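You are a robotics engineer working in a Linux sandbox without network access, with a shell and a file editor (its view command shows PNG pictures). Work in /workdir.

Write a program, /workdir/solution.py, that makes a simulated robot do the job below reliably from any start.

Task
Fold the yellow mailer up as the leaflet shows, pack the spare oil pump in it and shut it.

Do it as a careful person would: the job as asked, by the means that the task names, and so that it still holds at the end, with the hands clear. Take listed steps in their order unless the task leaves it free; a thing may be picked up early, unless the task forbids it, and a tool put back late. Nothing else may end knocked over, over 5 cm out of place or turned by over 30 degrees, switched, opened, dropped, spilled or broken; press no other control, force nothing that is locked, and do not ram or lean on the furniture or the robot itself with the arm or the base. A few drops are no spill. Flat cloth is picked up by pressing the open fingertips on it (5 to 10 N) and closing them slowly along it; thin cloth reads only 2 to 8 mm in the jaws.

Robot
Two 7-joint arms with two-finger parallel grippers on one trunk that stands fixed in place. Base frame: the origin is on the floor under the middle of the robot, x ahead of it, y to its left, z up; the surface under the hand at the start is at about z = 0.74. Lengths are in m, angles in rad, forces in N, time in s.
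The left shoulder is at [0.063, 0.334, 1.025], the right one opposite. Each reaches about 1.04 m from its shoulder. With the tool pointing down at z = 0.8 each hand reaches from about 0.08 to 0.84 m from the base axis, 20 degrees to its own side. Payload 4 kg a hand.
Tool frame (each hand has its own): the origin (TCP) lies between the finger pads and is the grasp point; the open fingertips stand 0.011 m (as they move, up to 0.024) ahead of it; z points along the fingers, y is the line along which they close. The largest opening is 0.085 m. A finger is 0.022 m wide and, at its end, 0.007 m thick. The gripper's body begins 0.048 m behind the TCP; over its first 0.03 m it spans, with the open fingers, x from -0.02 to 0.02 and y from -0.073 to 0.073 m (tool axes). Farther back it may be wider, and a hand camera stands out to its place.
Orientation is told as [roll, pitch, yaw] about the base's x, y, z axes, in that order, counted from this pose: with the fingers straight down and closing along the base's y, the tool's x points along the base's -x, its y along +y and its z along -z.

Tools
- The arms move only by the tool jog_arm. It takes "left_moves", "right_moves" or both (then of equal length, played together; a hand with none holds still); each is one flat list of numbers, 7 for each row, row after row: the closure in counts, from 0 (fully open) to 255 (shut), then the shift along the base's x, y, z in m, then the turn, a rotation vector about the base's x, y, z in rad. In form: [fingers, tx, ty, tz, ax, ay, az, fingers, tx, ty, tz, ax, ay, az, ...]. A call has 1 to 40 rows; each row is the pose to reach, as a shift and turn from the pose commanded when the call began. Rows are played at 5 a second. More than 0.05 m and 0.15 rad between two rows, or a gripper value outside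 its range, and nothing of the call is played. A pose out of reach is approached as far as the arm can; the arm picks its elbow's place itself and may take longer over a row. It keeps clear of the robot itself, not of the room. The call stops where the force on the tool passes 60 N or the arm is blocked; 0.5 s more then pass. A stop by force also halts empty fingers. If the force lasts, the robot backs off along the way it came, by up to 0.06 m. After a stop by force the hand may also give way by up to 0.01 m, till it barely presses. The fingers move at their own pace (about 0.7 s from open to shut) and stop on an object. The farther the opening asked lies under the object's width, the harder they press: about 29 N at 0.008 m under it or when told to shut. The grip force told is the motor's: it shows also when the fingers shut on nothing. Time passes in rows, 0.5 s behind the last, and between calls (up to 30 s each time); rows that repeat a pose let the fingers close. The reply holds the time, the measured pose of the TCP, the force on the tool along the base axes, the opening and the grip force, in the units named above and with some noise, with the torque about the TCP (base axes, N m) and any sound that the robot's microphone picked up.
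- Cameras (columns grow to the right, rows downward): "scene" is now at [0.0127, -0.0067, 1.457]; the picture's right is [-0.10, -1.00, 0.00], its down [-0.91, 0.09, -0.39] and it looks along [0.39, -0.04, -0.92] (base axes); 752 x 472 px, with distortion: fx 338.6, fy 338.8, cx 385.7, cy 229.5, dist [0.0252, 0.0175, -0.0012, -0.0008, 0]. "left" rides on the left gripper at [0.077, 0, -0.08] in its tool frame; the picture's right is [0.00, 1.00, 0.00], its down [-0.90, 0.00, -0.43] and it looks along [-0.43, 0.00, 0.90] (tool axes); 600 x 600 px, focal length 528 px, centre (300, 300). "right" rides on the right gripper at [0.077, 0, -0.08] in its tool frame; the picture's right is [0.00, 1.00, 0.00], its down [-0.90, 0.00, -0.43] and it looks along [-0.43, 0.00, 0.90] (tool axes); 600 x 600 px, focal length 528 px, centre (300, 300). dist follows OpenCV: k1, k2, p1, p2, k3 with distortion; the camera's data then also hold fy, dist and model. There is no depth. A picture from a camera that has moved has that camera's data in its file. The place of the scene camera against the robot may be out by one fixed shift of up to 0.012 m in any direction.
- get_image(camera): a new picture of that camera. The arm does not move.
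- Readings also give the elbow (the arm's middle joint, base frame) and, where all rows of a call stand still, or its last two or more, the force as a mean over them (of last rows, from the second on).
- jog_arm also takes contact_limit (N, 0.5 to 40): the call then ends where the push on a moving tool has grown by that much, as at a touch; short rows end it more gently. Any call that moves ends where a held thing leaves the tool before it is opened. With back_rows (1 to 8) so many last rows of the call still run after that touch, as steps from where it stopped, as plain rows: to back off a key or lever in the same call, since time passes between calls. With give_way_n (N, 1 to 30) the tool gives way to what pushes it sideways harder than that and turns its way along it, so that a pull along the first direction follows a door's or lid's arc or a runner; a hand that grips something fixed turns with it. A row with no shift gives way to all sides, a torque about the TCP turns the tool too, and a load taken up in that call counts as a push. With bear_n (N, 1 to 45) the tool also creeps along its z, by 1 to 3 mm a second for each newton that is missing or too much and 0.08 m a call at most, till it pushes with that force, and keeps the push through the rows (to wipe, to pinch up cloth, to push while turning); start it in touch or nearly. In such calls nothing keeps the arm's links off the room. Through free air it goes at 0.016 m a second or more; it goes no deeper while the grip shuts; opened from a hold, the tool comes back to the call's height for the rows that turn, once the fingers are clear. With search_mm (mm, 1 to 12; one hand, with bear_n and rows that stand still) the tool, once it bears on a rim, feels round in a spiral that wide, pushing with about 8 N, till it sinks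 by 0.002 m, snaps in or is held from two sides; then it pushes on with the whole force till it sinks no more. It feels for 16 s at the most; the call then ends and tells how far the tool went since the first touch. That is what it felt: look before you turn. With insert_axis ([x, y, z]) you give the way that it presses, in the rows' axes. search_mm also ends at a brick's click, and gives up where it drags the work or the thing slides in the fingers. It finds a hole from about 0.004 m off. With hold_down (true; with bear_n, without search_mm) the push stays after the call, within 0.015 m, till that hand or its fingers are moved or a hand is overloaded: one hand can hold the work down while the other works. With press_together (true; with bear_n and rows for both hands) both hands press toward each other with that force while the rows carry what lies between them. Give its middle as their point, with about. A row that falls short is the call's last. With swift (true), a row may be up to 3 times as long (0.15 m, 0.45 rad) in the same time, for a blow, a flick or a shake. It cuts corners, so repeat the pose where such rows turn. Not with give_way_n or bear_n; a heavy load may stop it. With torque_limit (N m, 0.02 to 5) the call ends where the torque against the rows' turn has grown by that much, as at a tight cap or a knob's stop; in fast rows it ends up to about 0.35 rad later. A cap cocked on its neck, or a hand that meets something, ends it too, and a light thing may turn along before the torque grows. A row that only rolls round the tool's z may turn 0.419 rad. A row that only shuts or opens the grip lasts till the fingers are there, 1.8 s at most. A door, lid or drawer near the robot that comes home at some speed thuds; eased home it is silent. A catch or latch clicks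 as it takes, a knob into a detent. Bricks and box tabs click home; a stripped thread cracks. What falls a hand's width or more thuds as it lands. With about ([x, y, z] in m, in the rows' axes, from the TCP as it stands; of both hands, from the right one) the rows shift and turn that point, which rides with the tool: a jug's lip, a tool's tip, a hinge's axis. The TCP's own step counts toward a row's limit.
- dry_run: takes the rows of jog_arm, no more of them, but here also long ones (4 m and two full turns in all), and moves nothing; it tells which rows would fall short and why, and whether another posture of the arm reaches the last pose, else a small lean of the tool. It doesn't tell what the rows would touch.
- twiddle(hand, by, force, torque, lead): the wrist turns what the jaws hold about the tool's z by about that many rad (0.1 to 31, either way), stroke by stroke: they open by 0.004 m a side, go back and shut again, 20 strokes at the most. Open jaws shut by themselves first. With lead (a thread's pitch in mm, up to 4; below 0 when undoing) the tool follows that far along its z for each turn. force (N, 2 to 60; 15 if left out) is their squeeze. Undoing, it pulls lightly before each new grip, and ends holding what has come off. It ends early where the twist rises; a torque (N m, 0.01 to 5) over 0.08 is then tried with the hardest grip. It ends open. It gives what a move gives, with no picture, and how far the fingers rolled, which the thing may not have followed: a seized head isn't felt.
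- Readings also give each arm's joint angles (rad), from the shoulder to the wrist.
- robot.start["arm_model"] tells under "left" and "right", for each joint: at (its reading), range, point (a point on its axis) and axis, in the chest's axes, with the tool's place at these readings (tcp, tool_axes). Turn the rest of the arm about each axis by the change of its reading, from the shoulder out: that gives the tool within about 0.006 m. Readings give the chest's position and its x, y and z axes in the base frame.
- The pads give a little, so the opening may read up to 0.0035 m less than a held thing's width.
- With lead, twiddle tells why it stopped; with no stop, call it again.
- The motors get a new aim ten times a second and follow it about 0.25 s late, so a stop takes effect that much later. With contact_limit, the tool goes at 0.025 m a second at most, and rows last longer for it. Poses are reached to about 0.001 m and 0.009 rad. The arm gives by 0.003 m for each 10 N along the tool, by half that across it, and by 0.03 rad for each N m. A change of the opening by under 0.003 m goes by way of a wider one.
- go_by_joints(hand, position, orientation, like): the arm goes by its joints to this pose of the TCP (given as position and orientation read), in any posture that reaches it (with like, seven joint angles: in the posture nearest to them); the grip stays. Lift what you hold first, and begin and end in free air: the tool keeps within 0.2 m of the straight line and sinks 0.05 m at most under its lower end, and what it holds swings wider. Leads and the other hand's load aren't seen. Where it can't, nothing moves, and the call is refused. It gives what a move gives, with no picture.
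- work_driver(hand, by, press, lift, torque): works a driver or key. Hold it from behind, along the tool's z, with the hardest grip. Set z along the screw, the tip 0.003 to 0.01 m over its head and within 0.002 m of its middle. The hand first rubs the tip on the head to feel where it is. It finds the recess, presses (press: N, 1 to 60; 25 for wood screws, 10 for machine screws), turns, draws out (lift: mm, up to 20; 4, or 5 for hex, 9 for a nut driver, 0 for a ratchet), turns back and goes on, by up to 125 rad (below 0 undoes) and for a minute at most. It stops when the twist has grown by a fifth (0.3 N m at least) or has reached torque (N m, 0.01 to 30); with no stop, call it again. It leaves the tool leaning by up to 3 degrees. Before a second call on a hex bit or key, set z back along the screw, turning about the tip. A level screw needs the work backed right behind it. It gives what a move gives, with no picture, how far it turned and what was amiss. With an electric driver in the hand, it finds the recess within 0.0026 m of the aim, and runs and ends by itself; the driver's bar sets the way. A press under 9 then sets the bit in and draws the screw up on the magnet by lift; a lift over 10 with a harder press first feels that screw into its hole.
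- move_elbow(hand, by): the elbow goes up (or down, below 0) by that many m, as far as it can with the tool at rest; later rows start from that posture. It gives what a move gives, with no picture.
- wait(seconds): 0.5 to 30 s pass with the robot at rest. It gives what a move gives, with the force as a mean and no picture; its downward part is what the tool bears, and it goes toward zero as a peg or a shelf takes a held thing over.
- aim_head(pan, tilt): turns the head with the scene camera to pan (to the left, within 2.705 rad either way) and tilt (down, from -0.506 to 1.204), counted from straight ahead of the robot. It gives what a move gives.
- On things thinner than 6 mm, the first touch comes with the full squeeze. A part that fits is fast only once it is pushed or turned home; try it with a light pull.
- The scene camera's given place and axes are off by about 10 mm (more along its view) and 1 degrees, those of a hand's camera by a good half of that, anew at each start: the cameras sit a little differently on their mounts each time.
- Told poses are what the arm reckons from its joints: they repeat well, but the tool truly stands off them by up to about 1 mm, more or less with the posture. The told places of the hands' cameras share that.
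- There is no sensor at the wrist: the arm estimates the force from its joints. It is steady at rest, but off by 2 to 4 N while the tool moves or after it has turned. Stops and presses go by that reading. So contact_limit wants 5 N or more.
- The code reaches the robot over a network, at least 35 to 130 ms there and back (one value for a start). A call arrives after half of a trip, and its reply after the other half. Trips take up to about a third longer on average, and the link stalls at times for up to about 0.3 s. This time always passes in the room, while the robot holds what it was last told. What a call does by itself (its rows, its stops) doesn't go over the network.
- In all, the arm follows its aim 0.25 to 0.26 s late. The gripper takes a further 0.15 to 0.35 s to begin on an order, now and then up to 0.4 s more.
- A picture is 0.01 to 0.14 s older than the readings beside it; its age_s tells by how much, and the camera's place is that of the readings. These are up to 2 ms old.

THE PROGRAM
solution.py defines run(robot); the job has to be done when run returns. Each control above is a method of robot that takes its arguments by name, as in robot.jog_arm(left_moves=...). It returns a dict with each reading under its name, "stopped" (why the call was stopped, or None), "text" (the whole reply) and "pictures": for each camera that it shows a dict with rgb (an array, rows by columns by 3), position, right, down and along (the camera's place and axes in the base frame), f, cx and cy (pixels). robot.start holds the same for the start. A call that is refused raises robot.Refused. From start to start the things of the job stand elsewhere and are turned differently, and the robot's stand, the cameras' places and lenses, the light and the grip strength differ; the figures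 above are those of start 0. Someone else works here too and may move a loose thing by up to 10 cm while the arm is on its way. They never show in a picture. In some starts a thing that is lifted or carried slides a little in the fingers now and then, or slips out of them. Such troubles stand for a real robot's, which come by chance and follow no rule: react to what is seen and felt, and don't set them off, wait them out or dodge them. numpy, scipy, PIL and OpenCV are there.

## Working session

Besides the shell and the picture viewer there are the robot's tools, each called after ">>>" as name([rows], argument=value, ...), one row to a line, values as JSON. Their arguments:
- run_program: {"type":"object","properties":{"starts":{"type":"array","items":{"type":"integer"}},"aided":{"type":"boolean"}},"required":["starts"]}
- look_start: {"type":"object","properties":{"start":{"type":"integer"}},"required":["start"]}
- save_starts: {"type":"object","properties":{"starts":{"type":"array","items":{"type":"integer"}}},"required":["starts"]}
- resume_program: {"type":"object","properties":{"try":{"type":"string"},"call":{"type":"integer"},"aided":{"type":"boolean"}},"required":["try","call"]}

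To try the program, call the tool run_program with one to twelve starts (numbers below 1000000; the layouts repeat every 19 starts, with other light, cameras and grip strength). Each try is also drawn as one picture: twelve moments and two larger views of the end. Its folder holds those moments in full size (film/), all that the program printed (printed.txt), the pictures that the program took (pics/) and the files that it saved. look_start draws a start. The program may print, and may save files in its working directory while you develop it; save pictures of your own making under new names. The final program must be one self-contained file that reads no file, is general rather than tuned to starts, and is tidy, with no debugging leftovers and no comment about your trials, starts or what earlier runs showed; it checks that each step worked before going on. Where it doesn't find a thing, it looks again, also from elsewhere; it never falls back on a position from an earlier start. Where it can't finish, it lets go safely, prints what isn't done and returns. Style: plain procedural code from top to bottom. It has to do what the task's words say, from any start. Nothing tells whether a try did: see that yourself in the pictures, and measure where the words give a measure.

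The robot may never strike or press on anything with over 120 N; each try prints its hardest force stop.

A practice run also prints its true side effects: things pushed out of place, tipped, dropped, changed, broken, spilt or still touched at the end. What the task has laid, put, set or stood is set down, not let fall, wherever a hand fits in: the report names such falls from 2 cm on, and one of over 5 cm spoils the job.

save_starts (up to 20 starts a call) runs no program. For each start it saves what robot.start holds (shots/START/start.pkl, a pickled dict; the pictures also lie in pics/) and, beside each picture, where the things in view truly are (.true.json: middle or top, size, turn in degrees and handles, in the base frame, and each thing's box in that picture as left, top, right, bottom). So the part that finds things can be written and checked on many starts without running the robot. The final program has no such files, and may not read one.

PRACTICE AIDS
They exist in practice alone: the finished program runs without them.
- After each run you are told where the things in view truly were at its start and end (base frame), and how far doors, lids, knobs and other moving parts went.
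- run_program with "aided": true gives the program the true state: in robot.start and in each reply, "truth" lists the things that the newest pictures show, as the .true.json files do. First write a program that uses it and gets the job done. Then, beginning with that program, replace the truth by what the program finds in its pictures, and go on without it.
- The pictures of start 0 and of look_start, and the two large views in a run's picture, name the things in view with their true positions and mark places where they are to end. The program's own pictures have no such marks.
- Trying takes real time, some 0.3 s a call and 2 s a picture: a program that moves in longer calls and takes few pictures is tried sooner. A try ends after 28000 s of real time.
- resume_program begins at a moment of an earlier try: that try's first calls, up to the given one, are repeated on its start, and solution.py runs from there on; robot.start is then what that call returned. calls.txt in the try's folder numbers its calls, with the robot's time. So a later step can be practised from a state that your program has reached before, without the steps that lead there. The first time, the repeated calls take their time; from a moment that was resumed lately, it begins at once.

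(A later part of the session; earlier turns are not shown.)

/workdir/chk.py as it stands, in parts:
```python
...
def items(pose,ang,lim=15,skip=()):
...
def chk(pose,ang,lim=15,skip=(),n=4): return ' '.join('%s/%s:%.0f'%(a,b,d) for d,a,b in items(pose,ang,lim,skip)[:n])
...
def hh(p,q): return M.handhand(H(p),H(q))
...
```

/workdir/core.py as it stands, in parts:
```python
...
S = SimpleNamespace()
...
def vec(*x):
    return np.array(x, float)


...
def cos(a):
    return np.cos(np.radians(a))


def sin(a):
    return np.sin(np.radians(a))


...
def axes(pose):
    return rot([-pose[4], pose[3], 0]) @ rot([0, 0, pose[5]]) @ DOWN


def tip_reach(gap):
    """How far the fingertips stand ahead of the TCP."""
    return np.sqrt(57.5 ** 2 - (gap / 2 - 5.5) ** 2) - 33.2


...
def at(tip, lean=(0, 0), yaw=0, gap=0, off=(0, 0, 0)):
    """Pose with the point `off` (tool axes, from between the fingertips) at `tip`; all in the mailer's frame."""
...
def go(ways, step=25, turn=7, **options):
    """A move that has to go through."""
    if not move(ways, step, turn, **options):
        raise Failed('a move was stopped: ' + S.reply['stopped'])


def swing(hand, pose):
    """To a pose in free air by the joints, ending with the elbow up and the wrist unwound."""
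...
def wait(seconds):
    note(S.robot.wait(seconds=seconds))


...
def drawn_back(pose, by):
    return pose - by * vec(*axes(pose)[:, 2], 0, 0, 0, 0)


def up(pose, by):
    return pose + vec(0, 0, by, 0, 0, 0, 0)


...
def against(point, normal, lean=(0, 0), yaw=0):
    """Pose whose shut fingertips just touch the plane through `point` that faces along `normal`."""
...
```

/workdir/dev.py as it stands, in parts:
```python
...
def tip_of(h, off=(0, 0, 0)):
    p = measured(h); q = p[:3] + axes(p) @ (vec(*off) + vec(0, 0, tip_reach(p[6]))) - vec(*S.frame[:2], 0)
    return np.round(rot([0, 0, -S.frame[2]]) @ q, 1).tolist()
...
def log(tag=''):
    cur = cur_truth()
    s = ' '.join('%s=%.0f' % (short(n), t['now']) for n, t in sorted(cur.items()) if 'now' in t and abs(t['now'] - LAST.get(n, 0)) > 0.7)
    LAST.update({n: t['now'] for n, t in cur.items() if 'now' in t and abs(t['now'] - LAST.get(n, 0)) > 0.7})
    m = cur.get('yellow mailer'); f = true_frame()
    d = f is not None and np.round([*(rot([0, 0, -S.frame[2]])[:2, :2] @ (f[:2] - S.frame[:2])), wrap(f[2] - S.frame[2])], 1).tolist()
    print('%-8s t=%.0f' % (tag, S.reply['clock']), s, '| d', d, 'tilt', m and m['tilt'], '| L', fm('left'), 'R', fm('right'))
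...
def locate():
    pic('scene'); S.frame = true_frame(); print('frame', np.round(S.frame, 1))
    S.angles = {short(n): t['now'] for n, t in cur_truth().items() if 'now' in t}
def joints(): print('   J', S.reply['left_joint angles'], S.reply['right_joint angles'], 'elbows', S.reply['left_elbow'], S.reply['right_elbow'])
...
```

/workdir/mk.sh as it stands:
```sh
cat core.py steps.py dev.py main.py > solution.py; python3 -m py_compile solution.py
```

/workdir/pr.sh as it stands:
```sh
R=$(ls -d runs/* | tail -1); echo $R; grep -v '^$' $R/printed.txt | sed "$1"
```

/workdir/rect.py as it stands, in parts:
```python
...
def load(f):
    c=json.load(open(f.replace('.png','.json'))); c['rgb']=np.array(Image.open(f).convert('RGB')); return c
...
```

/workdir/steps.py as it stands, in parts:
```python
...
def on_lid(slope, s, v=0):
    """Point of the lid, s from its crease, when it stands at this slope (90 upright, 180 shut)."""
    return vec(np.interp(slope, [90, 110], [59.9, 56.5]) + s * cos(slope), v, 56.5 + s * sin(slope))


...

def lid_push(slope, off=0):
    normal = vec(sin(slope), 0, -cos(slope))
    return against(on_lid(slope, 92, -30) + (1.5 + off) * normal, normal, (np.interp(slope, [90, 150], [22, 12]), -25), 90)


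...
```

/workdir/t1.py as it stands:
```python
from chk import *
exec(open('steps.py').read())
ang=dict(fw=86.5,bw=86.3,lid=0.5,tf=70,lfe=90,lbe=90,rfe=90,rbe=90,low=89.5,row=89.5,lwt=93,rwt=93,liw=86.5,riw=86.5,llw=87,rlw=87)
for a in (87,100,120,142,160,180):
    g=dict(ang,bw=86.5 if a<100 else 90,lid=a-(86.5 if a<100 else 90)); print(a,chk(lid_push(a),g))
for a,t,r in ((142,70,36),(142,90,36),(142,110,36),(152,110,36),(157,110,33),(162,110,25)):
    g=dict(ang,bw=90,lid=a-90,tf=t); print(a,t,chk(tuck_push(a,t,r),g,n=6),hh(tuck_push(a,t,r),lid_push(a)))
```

```bash
cd /workdir; sed -i 's/on_lid(slope, 92, -30) + (1.5 + off) \* normal, normal, (np.interp(slope, \[90, 150\], \[22, 12\]), -25), 90)/on_lid(slope, 92, -35) + (1.5 + off) * normal, normal, (6, -10), 90)/' steps.py; python3 t1.py; sh mk.sh
```

```text
87 back+/lid:0 back+/tf:1 pad+/lid:6 pad+/tf:7
100 back+/lid:2 back+/tf:4 pad+/lid:6 pad+/tf:10
120 back+/lid:0 pad+/lid:1 back+/tf:3 pad-/lid:6
142 pad+/lid:-0 back+/lid:2 pad-/lid:3 back+/tf:4
160 pad+/lid:-0 pad-/lid:1 back+/lid:4 back+/tf:6
180 pad-/lid:-0 pad+/lid:0 back-/lid:5 back+/lid:7
142 70 pad+/tf:-0 pad-/tf:0 back+/tf:5 back-/tf:7 (43, 'conn')
142 90 pad+/tf:-0 pad-/tf:3 back+/tf:3 back-/tf:11 (39, 'conn')
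142 110 pad+/tf:-0 back+/tf:-0 pad-/tf:5 back-/tf:14 (36, 'conn')
152 110 back+/tf:0 pad+/tf:1 pad-/tf:7 pad-/fw:11 link+/lid:13 back+/lid:13 (35, 'conn')
157 110 back+/tf:0 pad+/tf:2 pad-/fw:5 pad-/tf:8 pad+/fw:9 back+/lid:10 (34, 'conn')
162 110 back+/tf:0 pad+/tf:3 pad-/fw:4 back+/lid:5 pad+/fw:6 pad-/tf:9 (32, 'conn')
```

>>> resume_program(try="runs/038_start0", call=327, aided=true)

```text
start 0: the program ran to its end; ended at 705 s after 10 calls; force stops 0; side effects: spares mailer lid is still touched; spares mailer flap is still touched; picture: runs/040_start0/film.png
truly, at the start (base frame, m): yellow mailer middle [0.459, 0.181, 0.741], turned -92.0 degrees; spare oil pump middle [0.448, -0.183, 0.757], turned 137.0 degrees; yellow mailer inside top [0.463, 0.181, 0.743], turned -92.0 degrees; yellow mailer left inner wall middle [0.466, 0.358, 0.741], turned to 0.0 degrees (shut 90.0, open 0.0); yellow mailer left wall top middle [0.465, 0.328, 0.741], turned to 0.0 degrees (shut 90.0, open 0.0); yellow mailer left outer wall middle [0.464, 0.297, 0.741], turned to -0.0 degrees (shut 90.0, open 0.0); yellow mailer right inner wall middle [0.451, 0.004, 0.741], turned to 0.0 degrees (shut 90.0, open 0.0); yellow mailer left back ear middle [0.546, 0.287, 0.741], turned to 0.0 degrees (shut 90.0, open 0.0); yellow mailer right wall top middle [0.452, 0.035, 0.741], turned to 0.0 degrees (shut 90.0, open 0.0); yellow mailer left front ear middle [0.381, 0.295, 0.741], turned to -0.0 degrees (shut 90.0, open 0.0); yellow mailer left lid wing middle [0.63, 0.271, 0.741], turned to 0.0 degrees (shut 90.0, open 0.0); yellow mailer right back ear middle [0.537, 0.068, 0.741], turned to 0.0 degrees (shut 90.0, open 0.0); yellow mailer right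 outer wall middle [0.454, 0.065, 0.741], turned to -0.0 degrees (shut 90.0, open 0.0); yellow mailer back wall middle [0.543, 0.178, 0.741], turned to -0.0 degrees (shut 90.0, open 0.0); yellow mailer right lid wing middle [0.622, 0.077, 0.741], turned to 0.0 degrees (shut 90.0, open 0.0); yellow mailer front wall middle [0.375, 0.185, 0.741], turned to 0.0 degrees (shut 90.0, open 0.0)
truly, at the end (base frame, m): yellow mailer middle [0.519, 0.112, 0.741], turned 70.0 degrees; spare oil pump middle [0.514, 0.116, 0.76], turned 75.0 degrees; yellow mailer lid middle [0.472, 0.13, 0.851], turned to 3.6 degrees (shut 90.0, open 0.0); yellow mailer tuck flap middle [0.498, 0.12, 0.912], turned to 69.4 degrees (shut 90.0, open 0.0); yellow mailer right lid wing middle [0.518, 0.196, 0.851], turned to 87.0 degrees (shut 90.0, open 0.0); yellow mailer back wall middle [0.467, 0.131, 0.769], turned to 91.4 degrees (shut 90.0, open 0.0); yellow mailer right wall top middle [0.549, 0.192, 0.796], turned to 92.4 degrees (shut 90.0, open 0.0); yellow mailer left lid wing middle [0.464, 0.049, 0.851], turned to 84.4 degrees (shut 90.0, open 0.0); yellow mailer right inner wall middle [0.548, 0.188, 0.769], turned to 86.9 degrees (shut 90.0, open 0.0); yellow mailer right outer wall middle [0.55, 0.195, 0.769], turned to 89.5 degrees (shut 90.0, open 0.0); yellow mailer right front ear middle [0.58, 0.18, 0.769], turned to 89.5 degrees (shut 90.0, open 0.0); yellow mailer left wall top middle [0.49, 0.032, 0.796], turned to 92.3 degrees (shut 90.0, open 0.0); yellow mailer front wall middle [0.574, 0.092, 0.769], turned to 86.5 degrees (shut 90.0, open 0.0); yellow mailer left outer wall middle [0.489, 0.029, 0.769], turned to 89.5 degrees (shut 90.0, open 0.0); mailer leaflet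 middle [0.871, 0.097, 0.873], turned -99.0 degrees
truly, parts that move: yellow mailer left inner wall turns from 90 (shut) to 0 (open) degrees: 0 at the start, 0 to 0 on the way, 0 at the end; yellow mailer left wall top turns from 90 (shut) to 0 (open) degrees: 0 at the start, 0 to 92.6 on the way, 92.3 at the end; yellow mailer left outer wall turns from 90 (shut) to 0 (open) degrees: -0 at the start, -0 to 89.5 on the way, 89.5 at the end; yellow mailer right inner wall turns from 90 (shut) to 0 (open) degrees: 0 at the start, 0 to 86.9 on the way, 86.9 at the end; yellow mailer left back ear turns from 90 (shut) to 0 (open) degrees: 0 at the start, 0 to 0 on the way, 0 at the end; yellow mailer right wall top turns from 90 (shut) to 0 (open) degrees: 0 at the start, 0 to 92.8 on the way, 92.4 at the end; yellow mailer left front ear turns from 90 (shut) to 0 (open) degrees: -0 at the start, -0 to -0 on the way, -0 at the end; yellow mailer left lid wing turns from 90 (shut) to 0 (open) degrees: 0 at the start, 0 to 84.4 on the way, 84.4 at the end
```

```bash
cd /workdir; sh pr.sh 's/tilt 0//' | cut -c1-200; tail -4 runs/040_start0/calls.txt
```

```text
runs/040_start0
frame [457.2 130.  179.2]
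start    t=692 bw=86 fw=86 llw=84 low=90 lwt=93 lid=-2 rfe=90 riw=86 rlw=87 row=90 rwt=93 tf=70 | d [0.0, 0.0, 0.0]  | L [1, -4, 3] R [4, -2, -4]
frame [457.2 130.  179.2]
lid 100  t=701 lid=4 | d [-15.6, 3.8, -4.1]  | L [2, -3, 2] R [3, -2, -3]
lid 115  t=702 lid=8 | d [-34.9, 6.5, -8.3]  | L [1, -4, 2] R [4, -1, -3]
lid 122  t=703 bw=89 lid=10 | d [-35.3, 6.5, -8.5]  | L [0, -4, 4] R [2, -3, -3]
lid 130  t=704 lid=9 | d [-47.2, 11.2, -12.5]  | L [1, -3, 3] R [4, -3, -4]
lid 142  t=705 bw=91 lid=4 | d [-62.4, 17.2, -19.4]  | L [1, -4, 7] R [4, -4, -4]
e')
                  ~~~~~~~~^^
  File "solution.py", line 582, in shut_lid
    swing('right', drawn_back(tuck_push(142, 70, 36, 15), 100))
    ~~~~~^^^^^^^^^^^^^^^^^^^^^^^^^^^^^^^^^^^^^^^^^^^^^^^^^^^^^^
  File "solution.py", line 121, in swing
    note(S.robot.go_by_joints(hand=hand, position=place.tolist(), orientation=turn.tolist(), like=POSTURE))
         ~~~~~~~~~~~~~~~~~~~~^^^^^^^^^^^^^^^^^^^^^^^^^^^^^^^^^^^^^^^^^^^^^^^^^^^^^^^^^^^^^^^^^^^^^^^^^^^^^
           ~~~~~~~~~~~~^^
Refused: it found no way there; nothing moved
   J [-2.21, -0.621, -2.093, 1.925, -0.901, 0.972, -0.991] [0.428, 0.222, 0.119, 1.66, -0.028, 1.264, -0.307] elbows [0.197, 0.1211, 1.3639] [0.147, -0.296, 1.435]
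exc      t=705  | d [-62.4, 17.2, -19.4]  | L [1, -4, 7] R [4, -4, -4]
333 701.8 s jog_arm
334 703.0 s jog_arm
335 704.2 s jog_arm
336 705.4 s jog_arm
```

```bash
cd /workdir; python3 - <<'E'
s=open('steps.py').read()
a=s.index('def lid_push')
s=s[:a]+'''def behind_lid(slope, s, lean, gap, off=0):
    """Open jaws astride the lid, the rear fingertip on its outside, s from its crease."""
    point = on_lid(slope, s, 15) + (1.5 + off) * vec(sin(slope), 0, -cos(slope))
    return at(point, (lean, 0), 90, gap, (0, -gap / 2, 0))


def astride_tuck(slope, angle, reach, lean):
    """The rear fingertip on the lid and the front one on the tuck flap, `reach` from its crease."""
    way = vec(cos(slope + angle), 0, sin(slope + angle))
    front = on_lid(slope, 109, 15) + reach * way + 1.5 * vec(way[2], 0, -way[0])
    foot = on_lid(slope, 0, 15) + 1.5 * vec(sin(slope), 0, -cos(slope))
    gap, s = np.linalg.solve([[cos(lean), -cos(slope)], [-sin(lean), -sin(slope)]], (foot - front)[::2])
    return behind_lid(slope, s, lean, gap)


def backstop(off):
    return against((-60 - off, 72, 25), (-1, 0, 0), (-12, 35), 270)


def shut_lid():
    S.mirror = 1
    locate()
    swing('right', drawn_back(backstop(12), 120))
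    go({'right': [backstop(12), backstop(0)]}, 15)
    start = behind_lid(87, 90, 0, 85, 16)
    swing('left', up(start, 90)); joints()
    go({'left': [up(start, 60), start]}, 15)
    for a in (100, 112, 124):
        go({'left': [behind_lid(x, 90, 0, 85) for x in (a - 8, a - 4, a)]}, 10); log('lid %d' % a)
    for p in ((127, 60, 48, 0), (132, 75, 42, -2), (140, 95, 38, -7), (146, 108, 36, -11), (153, 110, 34, -14), (160, 108, 28, -16), (165, 104, 20, -16)):
        go({'left': astride_tuck(*p)}, 3, hold=1); log(str(p[:2]))
    for a, s, lean, gap in ((168, 62, -12, 70), (173, 62, -6, 85), (178, 62, 0, 85), (183, 62, 0, 85), (188, 62, 0, 85)):
        go({'left': behind_lid(a, s, lean, gap)}, 3, hold=2); log('lid %d' % a); print(tip_of('left'))
    go({'left': up(S.pose['left'], 100)}, 5); log('up'); wait(20); log('wait')
    go({'right': [backstop(12), drawn_back(backstop(12), 120)]}, 15)
'''
open('steps.py','w').write(s)
E
cat > t1.py <<'E'
from chk import *
exec(open('steps.py').read())
ang=dict(fw=86.5,bw=86.3,lid=0.5,tf=70,lfe=90,lbe=90,rfe=90,rbe=90,low=89.5,row=89.5,lwt=93,rwt=93,liw=86.5,riw=86.5,llw=87,rlw=87)
B=backstop(0)
print(chk(behind_lid(87,90,0,85,16),ang))
for a in (87,100,112,124):
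    g=dict(ang,bw=86.5 if a<100 else 90,lid=a-(86.5 if a<100 else 90)); p=behind_lid(a,90,0,85); print(a,chk(p,g),hh(p,B),'|',chk(B,g))
for q in ((127, 60, 48, 0), (132, 75, 42, -2), (140, 95, 38, -7), (146, 108, 36, -11), (153, 110, 34, -14), (160, 108, 28, -16), (165, 104, 20, -16)):
    g=dict(ang,bw=90,lid=q[0]-90,tf=max(70,q[1])); p=astride_tuck(*q); print(q,np.round(p),chk(p,g,n=6),hh(p,B),'|',chk(B,g))
for a, s, lean, gap in ((168, 62, -12, 70), (173, 62, -6, 85), (178, 62, 0, 85)):
    g=dict(ang,bw=90,lid=a-90,tf=95); p=behind_lid(a,s,lean,gap); print(a,chk(p,g),hh(p,B))
E
python3 t1.py; sh mk.sh
```

```text
pad-/lid:14 pad-/tf:15
87 pad-/lid:-1 pad-/tf:-1 back-/lid:6 back-/tf:6 (81, 'link+') | back+/fw:0 back+/lfe:1 back+/low:2 pad+/fw:5
100 pad-/lid:2 pad-/tf:5 back-/lid:9 back-/tf:11 (70, 'pad+') | back+/fw:0 back+/lfe:1 back+/low:2 pad+/fw:5
112 pad-/lid:-0 pad-/tf:7 back-/lid:8 back-/tf:14 (63, 'pad+') | back+/fw:0 back+/lfe:1 back+/low:2 pad+/fw:5
124 pad-/lid:-0 back-/lid:9 pad-/tf:10 (62, 'pad+') | back+/fw:0 back+/lfe:1 back+/low:2 pad+/fw:5
(127, 60, 48, 0) [-30.  15. 160.   0.   0.  90.  53.] pad-/lid:0 pad-/tf:4 pad+/tf:8 back-/lid:9 back-/tf:10 (64, 'pad+') | back+/fw:0 back+/lfe:1 back+/low:2 pad+/fw:5
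(132, 75, 42, -2) [-28.  15. 141.  -2.   0.  90.  54.] pad-/lid:-0 pad+/tf:-0 back+/tf:8 back-/lid:9 pad-/tf:14 (59, 'link+') | back+/fw:0 back+/lfe:1 back+/low:2 pad+/fw:5
(140, 95, 38, -7) [-26.  15. 120.  -7.   0.  90.  54.] pad-/lid:0 pad+/tf:0 back+/tf:9 back-/lid:9 (55, 'link+') | back+/fw:0 back+/lfe:1 back+/low:2 pad+/fw:5
(146, 108, 36, -11) [-24.  15. 108. -11.   0.  90.  51.] pad+/tf:-0 pad-/lid:-0 back+/tf:8 back-/lid:9 (50, 'conn') | back+/fw:0 back+/lfe:1 back+/low:2 pad+/fw:5
(153, 110, 34, -14) [-26.  15.  99. -14.   0.  90.  52.] pad-/lid:0 pad+/tf:0 back+/tf:8 back-/lid:9 pad+/lid:12 pad+/fw:15 (40, 'conn') | back+/fw:0 back+/lfe:1 back+/low:2 pad+/fw:5
(160, 108, 28, -16) [-31.  15.  93. -16.   0.  90.  49.] pad-/lid:0 pad+/tf:0 pad+/fw:8 back+/tf:8 pad+/lid:8 back-/lid:9 (33, 'conn') | back+/fw:0 back+/lfe:1 back+/low:2 pad+/fw:5
(165, 104, 20, -16) [-37.  15.  92. -16.   0.  90.  41.] pad+/tf:-0 pad-/lid:-0 pad+/lid:5 pad+/fw:6 back+/tf:8 back-/lid:8 (30, 'conn') | back+/fw:0 back+/lfe:1 back+/low:2 pad+/fw:5
168 pad-/lid:-0 back-/lid:8 pad+/fw:11 (24, 'conn')
173 pad-/lid:-0 back-/lid:7 (22, 'conn')
178 pad-/lid:-0 back-/lid:6 (27, 'conn')
```

```bash
cd /workdir; python3 - <<'E'
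s=open('steps.py').read()
a=s.index('def astride_tuck'); b=s.index('def backstop')
s=s[:a]+s[b:]
a=s.index('    for a in (100, 112, 124)'); b=s.index("    for a, s, lean, gap in ((168")
s=s[:a]+'''    for a in (100, 112, 124, 136):
        go({'left': [behind_lid(x, 95, 0, 85) for x in (a - 8, a - 4, a)]}, 10); log('lid %d' % a)
    for p in ((136, 96, 0), (140, 83, -7), (146, 73, -11), (153, 66, -14), (160, 61, -16), (165, 54, -16)):
        go({'left': behind_lid(*p, 52)}, 3, hold=1); log(str(p[:2]))
'''+s[b:]
open('steps.py','w').write(s)
E
cat > t1.py <<'E'
from chk import *
exec(open('steps.py').read())
ang=dict(fw=86.5,bw=86.3,lid=0.5,tf=70,lfe=90,lbe=90,rfe=90,rbe=90,low=89.5,row=89.5,lwt=93,rwt=93,liw=86.5,riw=86.5,llw=87,rlw=87)
for q in ((136, 96, 0), (140, 83, -7), (146, 73, -11), (153, 66, -14), (160, 61, -16), (165, 54, -16)):
    p=behind_lid(*q,52); f=p[:3]+axes(p)@vec(0,26,tip_reach(52))-on_lid(q[0],109,15)
    print(q, 'theta',(np.degrees(np.arctan2(f[2],f[0]))-q[0])%360+np.degrees(1.5/np.linalg.norm(f)),'a',np.linalg.norm(f), 'z', f[2]+on_lid(q[0],109)[2])
E
python3 t1.py; sh mk.sh
```

```text
(136, 96, 0) theta 56.848393199618464 a 42.35960203012464 z 124.26621326457172
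(140, 83, -7) theta 77.75320133031343 a 37.73639167883456 z 104.66323241159358
(146, 73, -11) theta 91.18623836481603 a 35.277947125257505 z 88.64257055261676
(153, 66, -14) theta 99.18556833814459 a 32.83052769483375 z 75.21994419790991
(160, 61, -16) theta 104.43096278234644 a 29.663827546738414 z 64.4396251715607
(165, 54, -16) theta 115.55581760522671 a 27.347890234859992 z 57.591974672485776
```

>>> resume_program(try="runs/038_start0", call=327, aided=true)

```text
start 0: the program ran to its end; ended at 771 s after 28 calls; force stops 0; side effects: none; picture: runs/041_start0/film.png
truly, at the start (base frame, m): yellow mailer middle [0.459, 0.181, 0.741], turned -92.0 degrees; spare oil pump middle [0.448, -0.183, 0.757], turned 137.0 degrees; yellow mailer inside top [0.463, 0.181, 0.743], turned -92.0 degrees; yellow mailer left inner wall middle [0.466, 0.358, 0.741], turned to 0.0 degrees (shut 90.0, open 0.0); yellow mailer left wall top middle [0.465, 0.328, 0.741], turned to 0.0 degrees (shut 90.0, open 0.0); yellow mailer left outer wall middle [0.464, 0.297, 0.741], turned to -0.0 degrees (shut 90.0, open 0.0); yellow mailer right inner wall middle [0.451, 0.004, 0.741], turned to 0.0 degrees (shut 90.0, open 0.0); yellow mailer left back ear middle [0.546, 0.287, 0.741], turned to 0.0 degrees (shut 90.0, open 0.0); yellow mailer right wall top middle [0.452, 0.035, 0.741], turned to 0.0 degrees (shut 90.0, open 0.0); yellow mailer left front ear middle [0.381, 0.295, 0.741], turned to -0.0 degrees (shut 90.0, open 0.0); yellow mailer left lid wing middle [0.63, 0.271, 0.741], turned to 0.0 degrees (shut 90.0, open 0.0); yellow mailer right back ear middle [0.537, 0.068, 0.741], turned to 0.0 degrees (shut 90.0, open 0.0); yellow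 mailer right outer wall middle [0.454, 0.065, 0.741], turned to -0.0 degrees (shut 90.0, open 0.0); yellow mailer back wall middle [0.543, 0.178, 0.741], turned to -0.0 degrees (shut 90.0, open 0.0); yellow mailer right lid wing middle [0.622, 0.077, 0.741], turned to 0.0 degrees (shut 90.0, open 0.0); yellow mailer front wall middle [0.375, 0.185, 0.741], turned to 0.0 degrees (shut 90.0, open 0.0)
truly, at the end (base frame, m): yellow mailer middle [0.457, 0.131, 0.741], turned 91.0 degrees; spare oil pump middle [0.459, 0.131, 0.76], turned 91.0 degrees; yellow mailer right wall top middle [0.456, 0.217, 0.796], turned to 92.4 degrees (shut 90.0, open 0.0); yellow mailer right outer wall middle [0.456, 0.22, 0.769], turned to 89.5 degrees (shut 90.0, open 0.0); yellow mailer right lid wing middle [0.456, 0.209, 0.774], turned to 88.9 degrees (shut 90.0, open 0.0); yellow mailer right inner wall middle [0.456, 0.213, 0.769], turned to 86.9 degrees (shut 90.0, open 0.0); yellow mailer right front ear middle [0.49, 0.217, 0.769], turned to 89.5 degrees (shut 90.0, open 0.0); yellow mailer left wall top middle [0.458, 0.046, 0.796], turned to 92.3 degrees (shut 90.0, open 0.0); yellow mailer lid middle [0.457, 0.131, 0.794], turned to 90.9 degrees (shut 90.0, open 0.0); yellow mailer left outer wall middle [0.458, 0.043, 0.769], turned to 89.5 degrees (shut 90.0, open 0.0); yellow mailer left lid wing middle [0.458, 0.054, 0.774], turned to 88.9 degrees (shut 90.0, open 0.0); yellow mailer back wall middle [0.401, 0.131, 0.769], turned to 91.4 degrees (shut 90.0, open 0.0); yellow mailer front wall middle [0.515, 0.132, 0.769], turned to 86.5 degrees (shut 90.0, open 0.0)
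truly, parts that move: yellow mailer left inner wall turns from 90 (shut) to 0 (open) degrees: 0 at the start, 0 to 0 on the way, 0 at the end; yellow mailer left wall top turns from 90 (shut) to 0 (open) degrees: 0 at the start, 0 to 92.6 on the way, 92.3 at the end; yellow mailer left outer wall turns from 90 (shut) to 0 (open) degrees: -0 at the start, -0 to 89.5 on the way, 89.5 at the end; yellow mailer right inner wall turns from 90 (shut) to 0 (open) degrees: 0 at the start, 0 to 86.9 on the way, 86.9 at the end; yellow mailer left back ear turns from 90 (shut) to 0 (open) degrees: 0 at the start, 0 to 0 on the way, 0 at the end; yellow mailer right wall top turns from 90 (shut) to 0 (open) degrees: 0 at the start, 0 to 92.8 on the way, 92.4 at the end; yellow mailer left front ear turns from 90 (shut) to 0 (open) degrees: -0 at the start, -0 to -0 on the way, -0 at the end; yellow mailer left lid wing turns from 90 (shut) to 0 (open) degrees: 0 at the start, 0 to 88.9 on the way, 88.9 at the end
```

```bash
cd /workdir; sh pr.sh 's/tilt 0//' | cut -c1-200; tail -4 runs/041_start0/calls.txt
```

```text
runs/041_start0
frame [457.2 130.  179.2]
start    t=692 bw=86 fw=86 llw=84 low=90 lwt=93 lid=-2 rfe=90 riw=86 rlw=87 row=90 rwt=93 tf=70 | d [0.0, 0.0, 0.0]  | L [1, -4, 3] R [4, -2, -4]
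frame [457.2 130.  179.2]
   J [1.236, 0.428, 1.0, 1.705, -0.38, 1.218, -1.698] [0.635, 1.026, 0.527, 1.422, -1.239, 1.216, -1.164] elbows [0.127, 0.164, 1.4062] [0.3549, -0.12, 1.24]
lid 100  t=708 bw=88 lid=10 | d [-3.5, -0.7, -1.0]  | L [2, -3, 2] R [2, -2, -2]
lid 112  t=709 bw=91 lid=17 | d [-3.7, -1.0, -1.2]  | L [3, -1, 2] R [2, -2, -2]
lid 124  t=710 lid=29 | d [-3.7, -1.0, -1.2]  | L [2, -2, 4] R [1, -2, -2]
lid 136  t=712 llw=87 lid=42 | d [-3.7, -1.0, -1.2]  | L [2, -1, 5] R [2, -1, -2]
(136, 96) t=714  | d [-3.7, -1.0, -1.2]  | L [0, -3, 3] R [2, -1, -3]
(140, 83) t=716 llw=87 lid=46 tf=85 | d [-3.7, -1.0, -1.2]  | L [0, -3, 5] R [2, -2, -2]
(146, 73) t=718 lid=52 rlw=88 tf=98 | d [-3.7, -1.0, -1.3]  | L [1, -2, 6] R [2, 0, -1]
(153, 66) t=720 lid=58 tf=104 | d [-3.0, -1.0, -1.2]  | L [0, -1, 6] R [2, -1, 0]
(160, 61) t=721 lid=65 tf=106 | d [-1.2, -1.0, -1.0]  | L [-1, -2, 6] R [2, -2, 0]
(165, 54) t=723 llw=88 lid=72 tf=102 | d [6.0, -1.9, 0.0]  | L [-2, -2, 6] R [2, -2, -1]
lid 168  t=726 lid=75 rlw=88 tf=99 | d [0.0, -1.3, 1.5]  | L [2, -3, 3] R [3, 0, -2]
[-38.4, 15.4, 63.8]
lid 173  t=727 lid=80 tf=97 | d [0.0, -1.3, 1.5]  | L [3, -3, 5] R [3, -1, -2]
[-46.7, 15.5, 62.2]
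lid 178  t=729 lid=85 tf=93 | d [0.0, -1.3, 1.5]  | L [1, -3, 5] R [4, -1, -1]
[-48.5, 15.4, 61.0]
lid 183  t=730 lid=90 tf=89 | d [0.0, -1.3, 1.5]  | L [1, -3, 5] R [4, -1, -1]
[-48.7, 15.3, 56.3]
lid 188  t=731 lid=91 tf=88 | d [0.0, -1.3, 1.5]  | L [3, -4, 12] R [4, -1, -1]
[-47.5, 15.2, 54.0]
up       t=736  | d [0.0, -1.3, 1.5]  | L [1, -3, 2] R [3, -1, -2]
wait     t=757  | d [0.0, -1.3, 1.5]  | L [0, -3, 3] R [3, -1, -1]
352 760.9 s jog_arm
353 766.8 s go_by_joints
354 771.1 s go_by_joints
355 771.2 s get_image
```

View /workdir/runs/041_start0/film.png

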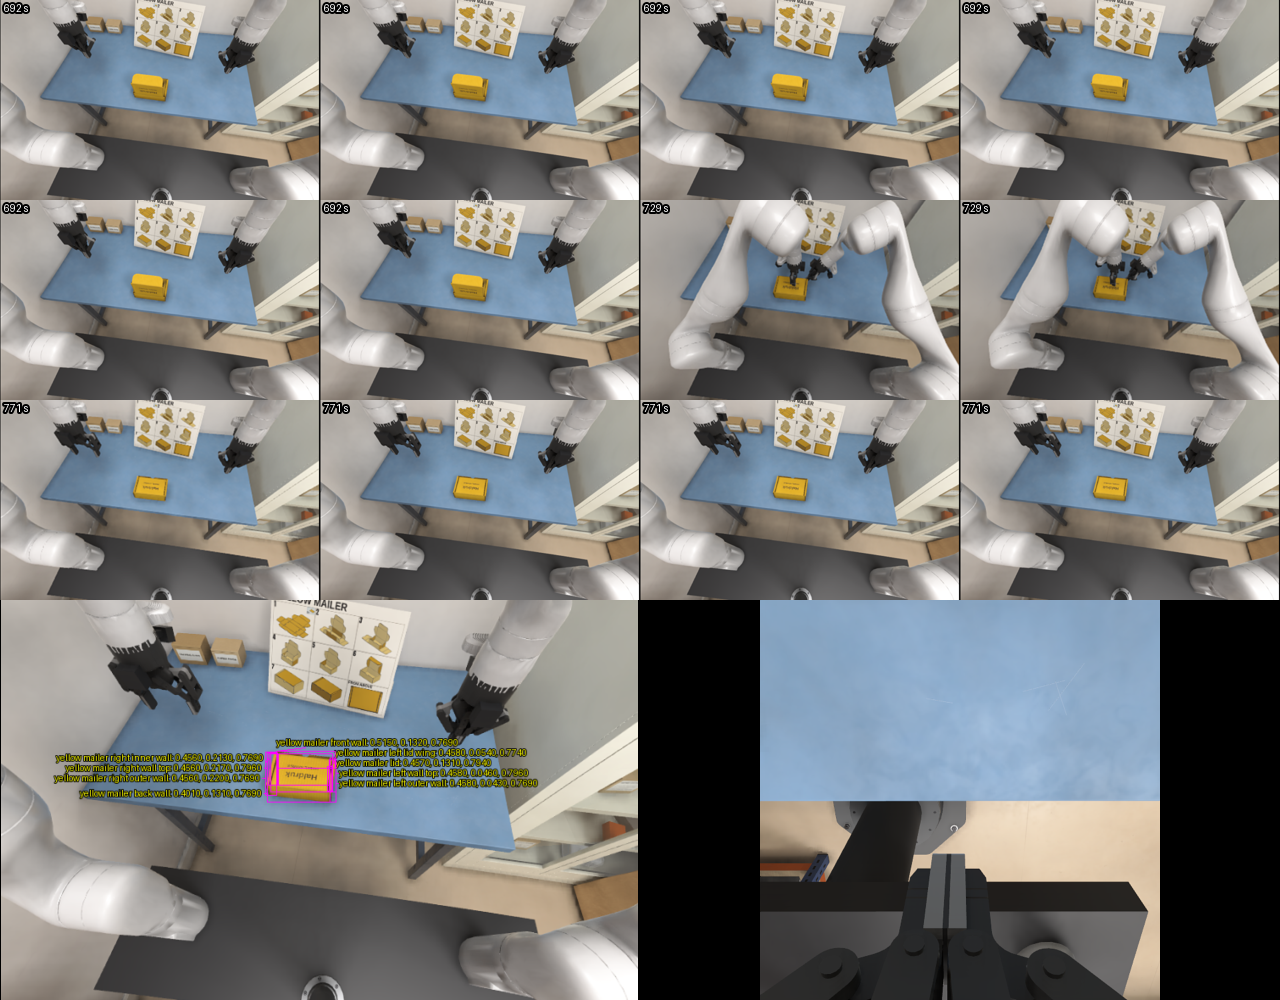

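```bash
cd /workdir; mkdir -p bak/a; cp core.py steps.py dev.py bak/a/
python3 - <<'E'
import json,pickle,numpy as np,glob
for s in range(19):
    T={}
    for f in glob.glob(f'shots/{s}/pics/*.true.json'):
        for t in json.load(open(f))['things']: T[t['name']]=t
    st=pickle.load(open(f'shots/{s}/start.pkl','rb'))
    m=T.get('yellow mailer'); p=T.get('spare oil pump'); l=T.get('mailer leaflet')
    o=[(n,t.get('centre')) for n,t in T.items() if 'mailer' not in n and 'pump' not in n]
    print(s,m and (m['centre'],(m['yaw']+90)%360),p and (p['centre'],p['yaw']),l and (l['centre'],l['yaw'],l['size']),o, st['head pan, tilt'])
E
cat top.py | head -40
```

```text
0 ([0.459, 0.181, 0.741], 358.0) ([0.448, -0.183, 0.757], 137.0) None [] [-0.098, 1.166]
1 ([0.426, 0.239, 0.741], 281.0) ([0.368, -0.03, 0.757], -62.0) None [] [0.267, 1.063]
2 ([0.432, 0.157, 0.741], 350.0) ([0.466, -0.146, 0.757], -38.0) None [] [-0.03, 1.056]
3 ([0.568, 0.11, 0.741], 98.0) ([0.46, -0.139, 0.757], -106.0) None [] [-0.134, 1.138]
4 ([0.61, 0.159, 0.741], 65.0) ([0.545, -0.043, 0.757], 34.0) None [] [0.105, 0.913]
5 ([0.438, 0.119, 0.741], 12.0) ([0.431, -0.166, 0.757], -113.0) None [] [-0.117, 1.03]
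6 ([0.491, 0.228, 0.741], 263.0) ([0.417, -0.182, 0.757], 114.0) None [] [0.026, 1.012]
7 ([0.469, 0.135, 0.741], 274.0) ([0.557, -0.181, 0.757], -138.0) None [] [-0.07, 1.004]
8 ([0.498, 0.207, 0.741], 98.0) ([0.492, -0.207, 0.757], 56.0) None [] [-0.023, 1.018]
9 ([0.408, 0.146, 0.741], 36.0) ([0.353, -0.083, 0.757], 8.0) None [] [0.244, 1.1]
10 ([0.446, 0.205, 0.741], 331.0) ([0.573, -0.071, 0.757], -14.0) None [] [0.229, 1.007]
11 ([0.475, 0.185, 0.741], 28.0) ([0.549, -0.187, 0.757], 76.0) None [] [0.017, 1.012]
12 ([0.512, -0.084, 0.741], 25.0) ([0.448, -0.282, 0.757], 107.0) None [] [-0.307, 1.002]
13 ([0.471, 0.185, 0.741], 59.0) ([0.503, -0.013, 0.757], -94.0) None [] [0.576, 0.899]
14 ([0.456, 0.363, 0.741], 26.0) ([0.485, -0.076, 0.757], 118.0) None [] [0.349, 1.005]
15 ([0.502, 0.141, 0.741], 303.0) ([0.402, -0.05, 0.757], 71.0) None [] [0.302, 1.047]
16 ([0.501, 0.317, 0.741], 212.0) ([0.628, -0.062, 0.757], 169.0) None [] [0.461, 0.867]
17 ([0.515, 0.211, 0.741], 330.0) ([0.535, -0.096, 0.757], -139.0) None [] [0.161, 0.967]
18 ([0.402, 0.063, 0.741], 38.0) ([0.415, -0.179, 0.757], 158.0) None [] [0.387, 1.066]
import pickle,numpy as np,cv2,glob,json
from rect import *
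ims=[]
for k in range(19):
    c=load(glob.glob('shots/%d/pics/*scene.png'%k)[0])
    ur,vr,res=(0.05,0.95),(-0.6,0.7),0.0035
    im=rect(c,(0,0),0,ur,vr,res,0.74)
    im=grid(im,ur,vr,res,0.1)
    cv2.putText(im,str(k),(im.shape[1]-40,im.shape[0]-10),0,0.8,(255,0,0),2)
    ims.append(im)
ims.append(ims[0]*0)
M=np.vstack([np.hstack(ims[i*4:i*4+4]) for i in range(5)])
Image.fromarray(M).save('v/a.png')
```

```bash
cd /workdir; python3 top.py; cat sil.py | head -60
```

```text
from rect import *
import glob,re,sys
from base import rpy2R
R=sorted(glob.glob('runs/*'))[-1]
fs=sorted(glob.glob(R+'/pics/*left.png'))[1:]
L=[l for l in open(R+'/printed.txt') if l.startswith('[')]
ims=[]
for f,l in zip(fs,L):
    c=load(f); n=[float(x) for x in re.findall(r'-?\d+\.\d+',l)]
    p=np.array(n[:3]); Rt=rpy2R(n[3:6])
    k=0 if abs(Rt[0,0])>0.5 else 1
    big=len(ims)>=4
    zr,xr,res=((-0.36,0.04),(-0.13,0.13),0.0006) if big else ((-0.15,0.035),(-0.1,0.1) ,0.0004)
    z=np.arange(zr[0],zr[1],res); x=np.arange(xr[0],xr[1],res); Z,X=np.meshgrid(z,x,indexing='ij')
    P=p+Z[...,None]*Rt[:,2]+X[...,None]*Rt[:,k]
    q=proj(c,P).astype(np.float32)-.5
    im=cv2.remap(c['rgb'],q[...,0],q[...,1],cv2.INTER_CUBIC)
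    im=(255*(im/255.)**0.55).astype(np.uint8)
    ims.append(grid(im,(-zr[1],-zr[0]),(-xr[1],-xr[0]),res,0.02))
M=np.zeros((930,1450,3),np.uint8)
for j in range(4): h,w=ims[j].shape[:2]; M[(j//2)*465:(j//2)*465+h,(j%2)*500:(j%2)*500+w]=ims[j]
h,w=ims[4].shape[:2]; M[:h,1005:1005+w]=ims[4]
Image.fromarray(M).save('v/a.png')
```

View /workdir/v/a.png

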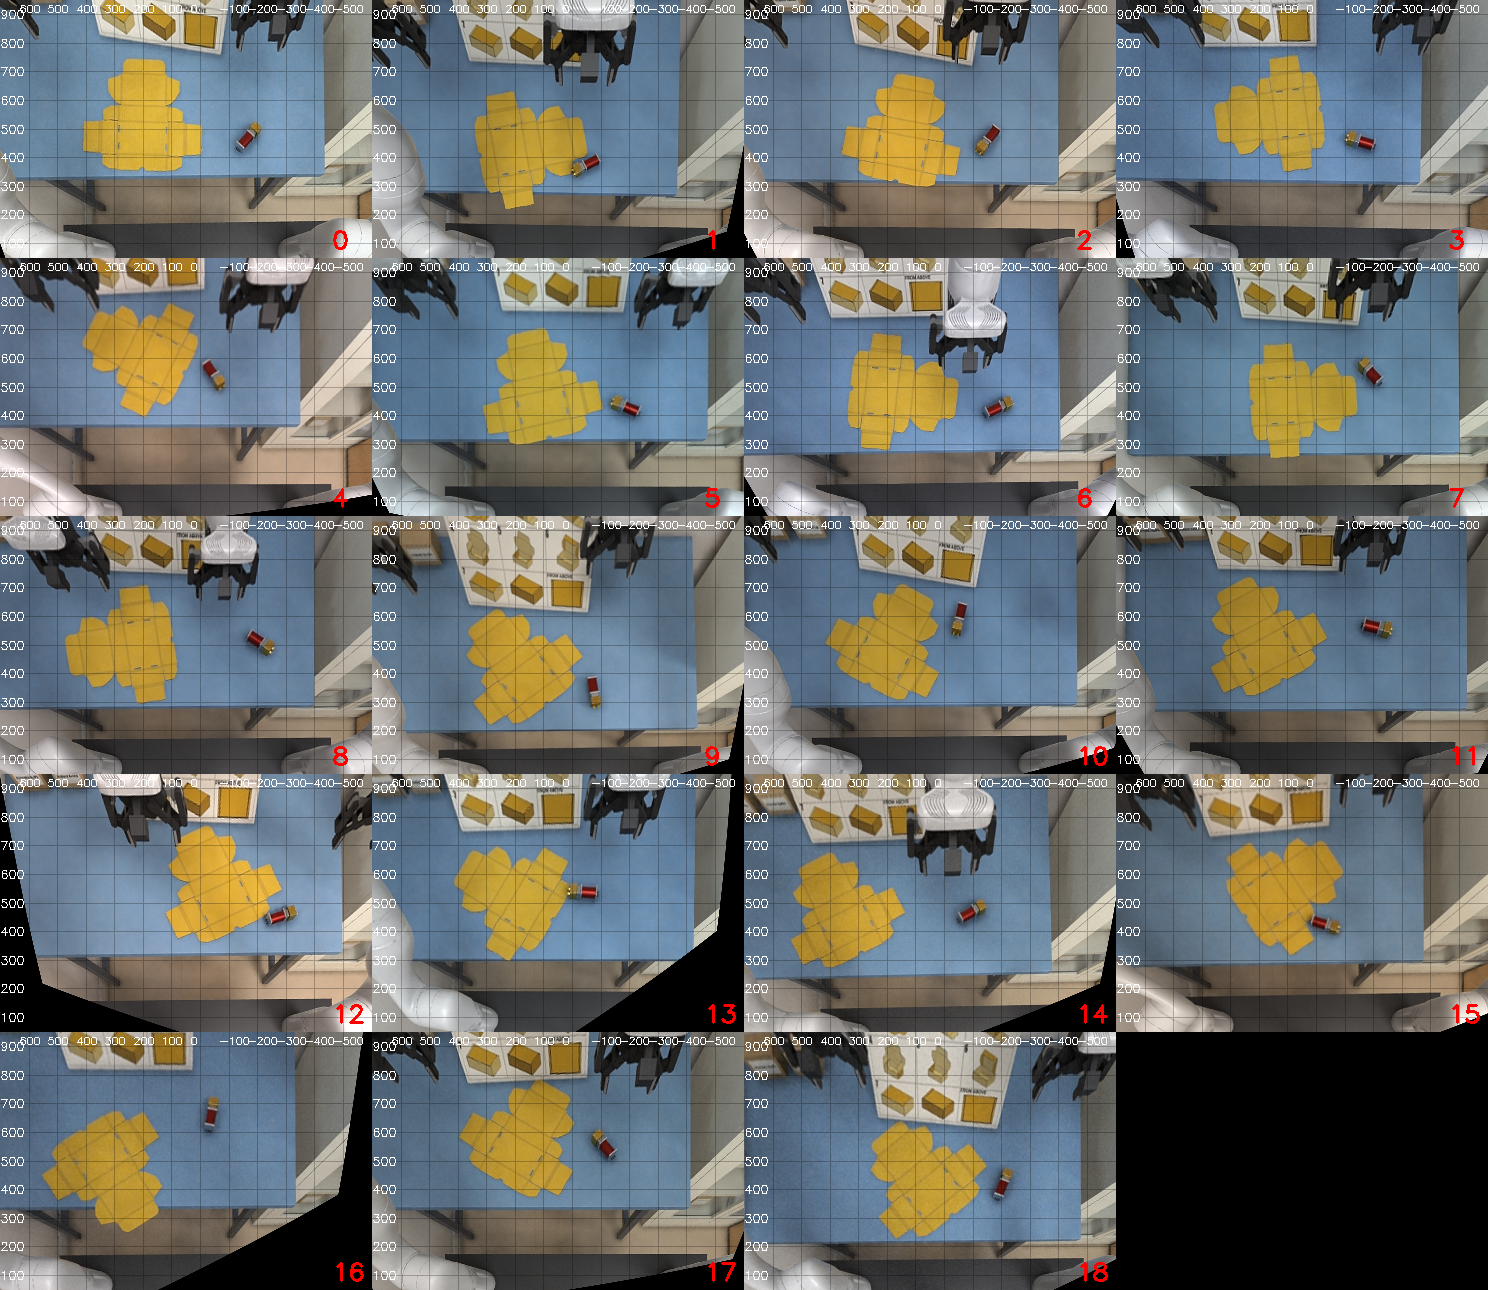

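```bash
cd /workdir; df -h . | tail -1; python3 - <<'E'
import numpy as np,glob,cv2,json
from rect import *
for k in range(19):
    o=[]
    for cam in ('scene','left','right'):
        c=load(glob.glob('shots/%d/pics/*%s.png'%(k,cam))[0]); a=cv2.GaussianBlur(c['rgb'].astype(np.float32),(0,0),1).reshape(-1,3)
        ch=(a[:,2]-a[:,0])/(a[:,2]+a[:,0]+10); g=a[:,1]/(a[:,0]+1)
        b=(ch>0.08)&(a[:,2]>50); y=(ch<-0.35)&(g>0.65); r=(ch<-0.25)&(g<0.5)
        f=lambda m:'%s %.2f/%.2f'%(np.median(a[m],0).astype(int).tolist(),*np.percentile(ch[m],[10,90])) if m.sum()>50 else '-'
        if cam!='left': o.append(f(b)+' Y'+f(y)+' R'+f(r))
    print(k,' || '.join(o).replace(', ',','))
print({k:v for k,v in c.items() if k!='rgb'})
print(load(glob.glob('shots/3/pics/*scene.png')[0]).keys())
E
ls runs/003_start0/pics | tr '\n' ' '
```

```text
/dev/vda        252G  1.7G   80G   3% /
0 [106,136,160] 0.18/0.20 Y[213,173,60] -0.57/-0.48 R[107,31,28] -0.63/-0.39 || [107,137,163] 0.19/0.21 Y[193,159,55] -0.62/-0.50 R[90,23,20] -0.64/-0.49
1 [94,122,149] 0.20/0.22 Y[181,148,52] -0.56/-0.46 R[98,28,25] -0.63/-0.39 || [89,117,145] 0.22/0.24 Y[169,140,48] -0.56/-0.50 R[85,21,17] -0.64/-0.47
2 [102,124,147] 0.16/0.18 Y[207,162,55] -0.58/-0.46 R[101,28,23] -0.64/-0.39 || [85,109,133] 0.20/0.22 Y[159,128,42] -0.58/-0.51 R[82,19,15] -0.65/-0.45
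3 [88,114,145] 0.23/0.25 Y[187,155,57] -0.54/-0.45 R[102,29,28] -0.60/-0.37 || [99,133,166] 0.23/0.25 Y[201,169,63] -0.52/-0.46 R[89,23,21] -0.60/-0.43
4 [103,124,150] 0.16/0.18 Y[200,154,54] -0.59/-0.47 R[97,25,22] -0.65/-0.37 || [137,157,180] 0.12/0.14 Y[237,177,58] -0.61/-0.54 R[123,29,21] -0.67/-0.47
5 [89,119,149] 0.22/0.25 Y[187,160,57] -0.54/-0.45 R[102,31,29] -0.59/-0.37 || [105,133,155] 0.17/0.19 Y[190,152,50] -0.62/-0.51 R[90,22,17] -0.66/-0.48
6 [98,125,158] 0.21/0.23 Y[197,160,59] -0.55/-0.46 R[104,30,29] -0.61/-0.36 || [106,132,165] 0.19/0.21 Y[193,151,53] -0.57/-0.51 R[98,25,23] -0.63/-0.44
7 [94,126,150] 0.20/0.23 Y[182,152,52] -0.56/-0.45 R[85,25,20] -0.62/-0.37 || [104,136,165] 0.20/0.22 Y[194,160,55] -0.56/-0.50 R[95,24,20] -0.64/-0.46
8 [91,113,138] 0.18/0.20 Y[185,147,51] -0.57/-0.45 R[92,26,23] -0.61/-0.36 || [96,124,152] 0.21/0.23 Y[177,144,50] -0.60/-0.49 R[78,19,16] -0.64/-0.43
9 [98,122,143] 0.17/0.19 Y[189,149,50] -0.59/-0.48 R[94,23,17] -0.66/-0.35 || [129,157,179] 0.14/0.16 Y[224,176,58] -0.63/-0.53 R-
10 [91,115,142] 0.20/0.22 Y[174,141,49] -0.57/-0.46 R[83,22,18] -0.63/-0.34 || [116,146,175] 0.18/0.20 Y- R-
11 [85,108,130] 0.19/0.21 Y[162,130,43] -0.58/-0.49 R[91,24,22] -0.64/-0.39 || [110,136,161] 0.17/0.19 Y[206,162,55] -0.63/-0.51 R[103,26,23] -0.65/-0.45
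12 [113,136,159] 0.15/0.17 Y[212,163,58] -0.59/-0.36 R[125,53,32] -0.64/-0.43 || [126,151,176] 0.14/0.17 Y[225,176,59] -0.58/-0.52 R[116,28,21] -0.67/-0.51
13 [101,131,161] 0.20/0.23 Y[192,158,56] -0.56/-0.45 R[117,35,32] -0.60/-0.36 || [117,139,162] 0.14/0.16 Y[218,165,55] -0.64/-0.54 R[113,27,22] -0.66/-0.46
14 [102,128,153] 0.17/0.20 Y[178,141,48] -0.58/-0.48 R[106,30,27] -0.64/-0.38 || [110,142,169] 0.19/0.21 Y[203,166,57] -0.60/-0.50 R[99,26,21] -0.63/-0.44
15 [97,116,134] 0.14/0.16 Y[185,141,45] -0.61/-0.46 R[103,29,24] -0.66/-0.39 || [104,124,141] 0.13/0.15 Y[194,147,45] -0.63/-0.56 R[72,18,13] -0.73/-0.37
16 [93,117,144] 0.19/0.21 Y[178,142,49] -0.57/-0.48 R[83,22,18] -0.63/-0.38 || [101,124,148] 0.17/0.19 Y- R-
17 [91,115,136] 0.18/0.20 Y[181,145,49] -0.58/-0.47 R[85,22,17] -0.63/-0.39 || [121,155,183] 0.18/0.21 Y[210,171,59] -0.61/-0.51 R[105,27,21] -0.63/-0.45
18 [95,121,149] 0.19/0.22 Y[188,152,53] -0.57/-0.46 R[84,22,19] -0.63/-0.38 || [94,120,147] 0.20/0.22 Y[166,136,45] -0.61/-0.50 R[95,27,24] -0.65/-0.48
{'position': [0.4148, -0.2306, 1.0735], 'right': [0.0031, 1.0, 0.001], 'down': [0.9026, -0.0032, 0.4305], 'along': [0.4305, -0.0004, -0.9026], 'f': 527.8, 'cx': 300.0, 'cy': 300.0, 'age_s': 0.042}
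dict_keys(['position', 'right', 'down', 'along', 'f', 'cx', 'cy', 'fy', 'dist', 'model', 'age_s', 'rgb'])
000_left.json 000_left.png 000_right.json 000_right.png 000_scene.json 000_scene.png 005_left.json 005_left.png 007_left.json 007_left.png 009_left.json 009_left.png 011_left.json 011_left.png 014_left.json 014_left.png 016_left.json 016_left.png 018_left.json 018_left.png 021_left.json 021_left.png 023_left.json 023_left.png 025_left.json 025_left.png 028_left.json 028_left.png 
```

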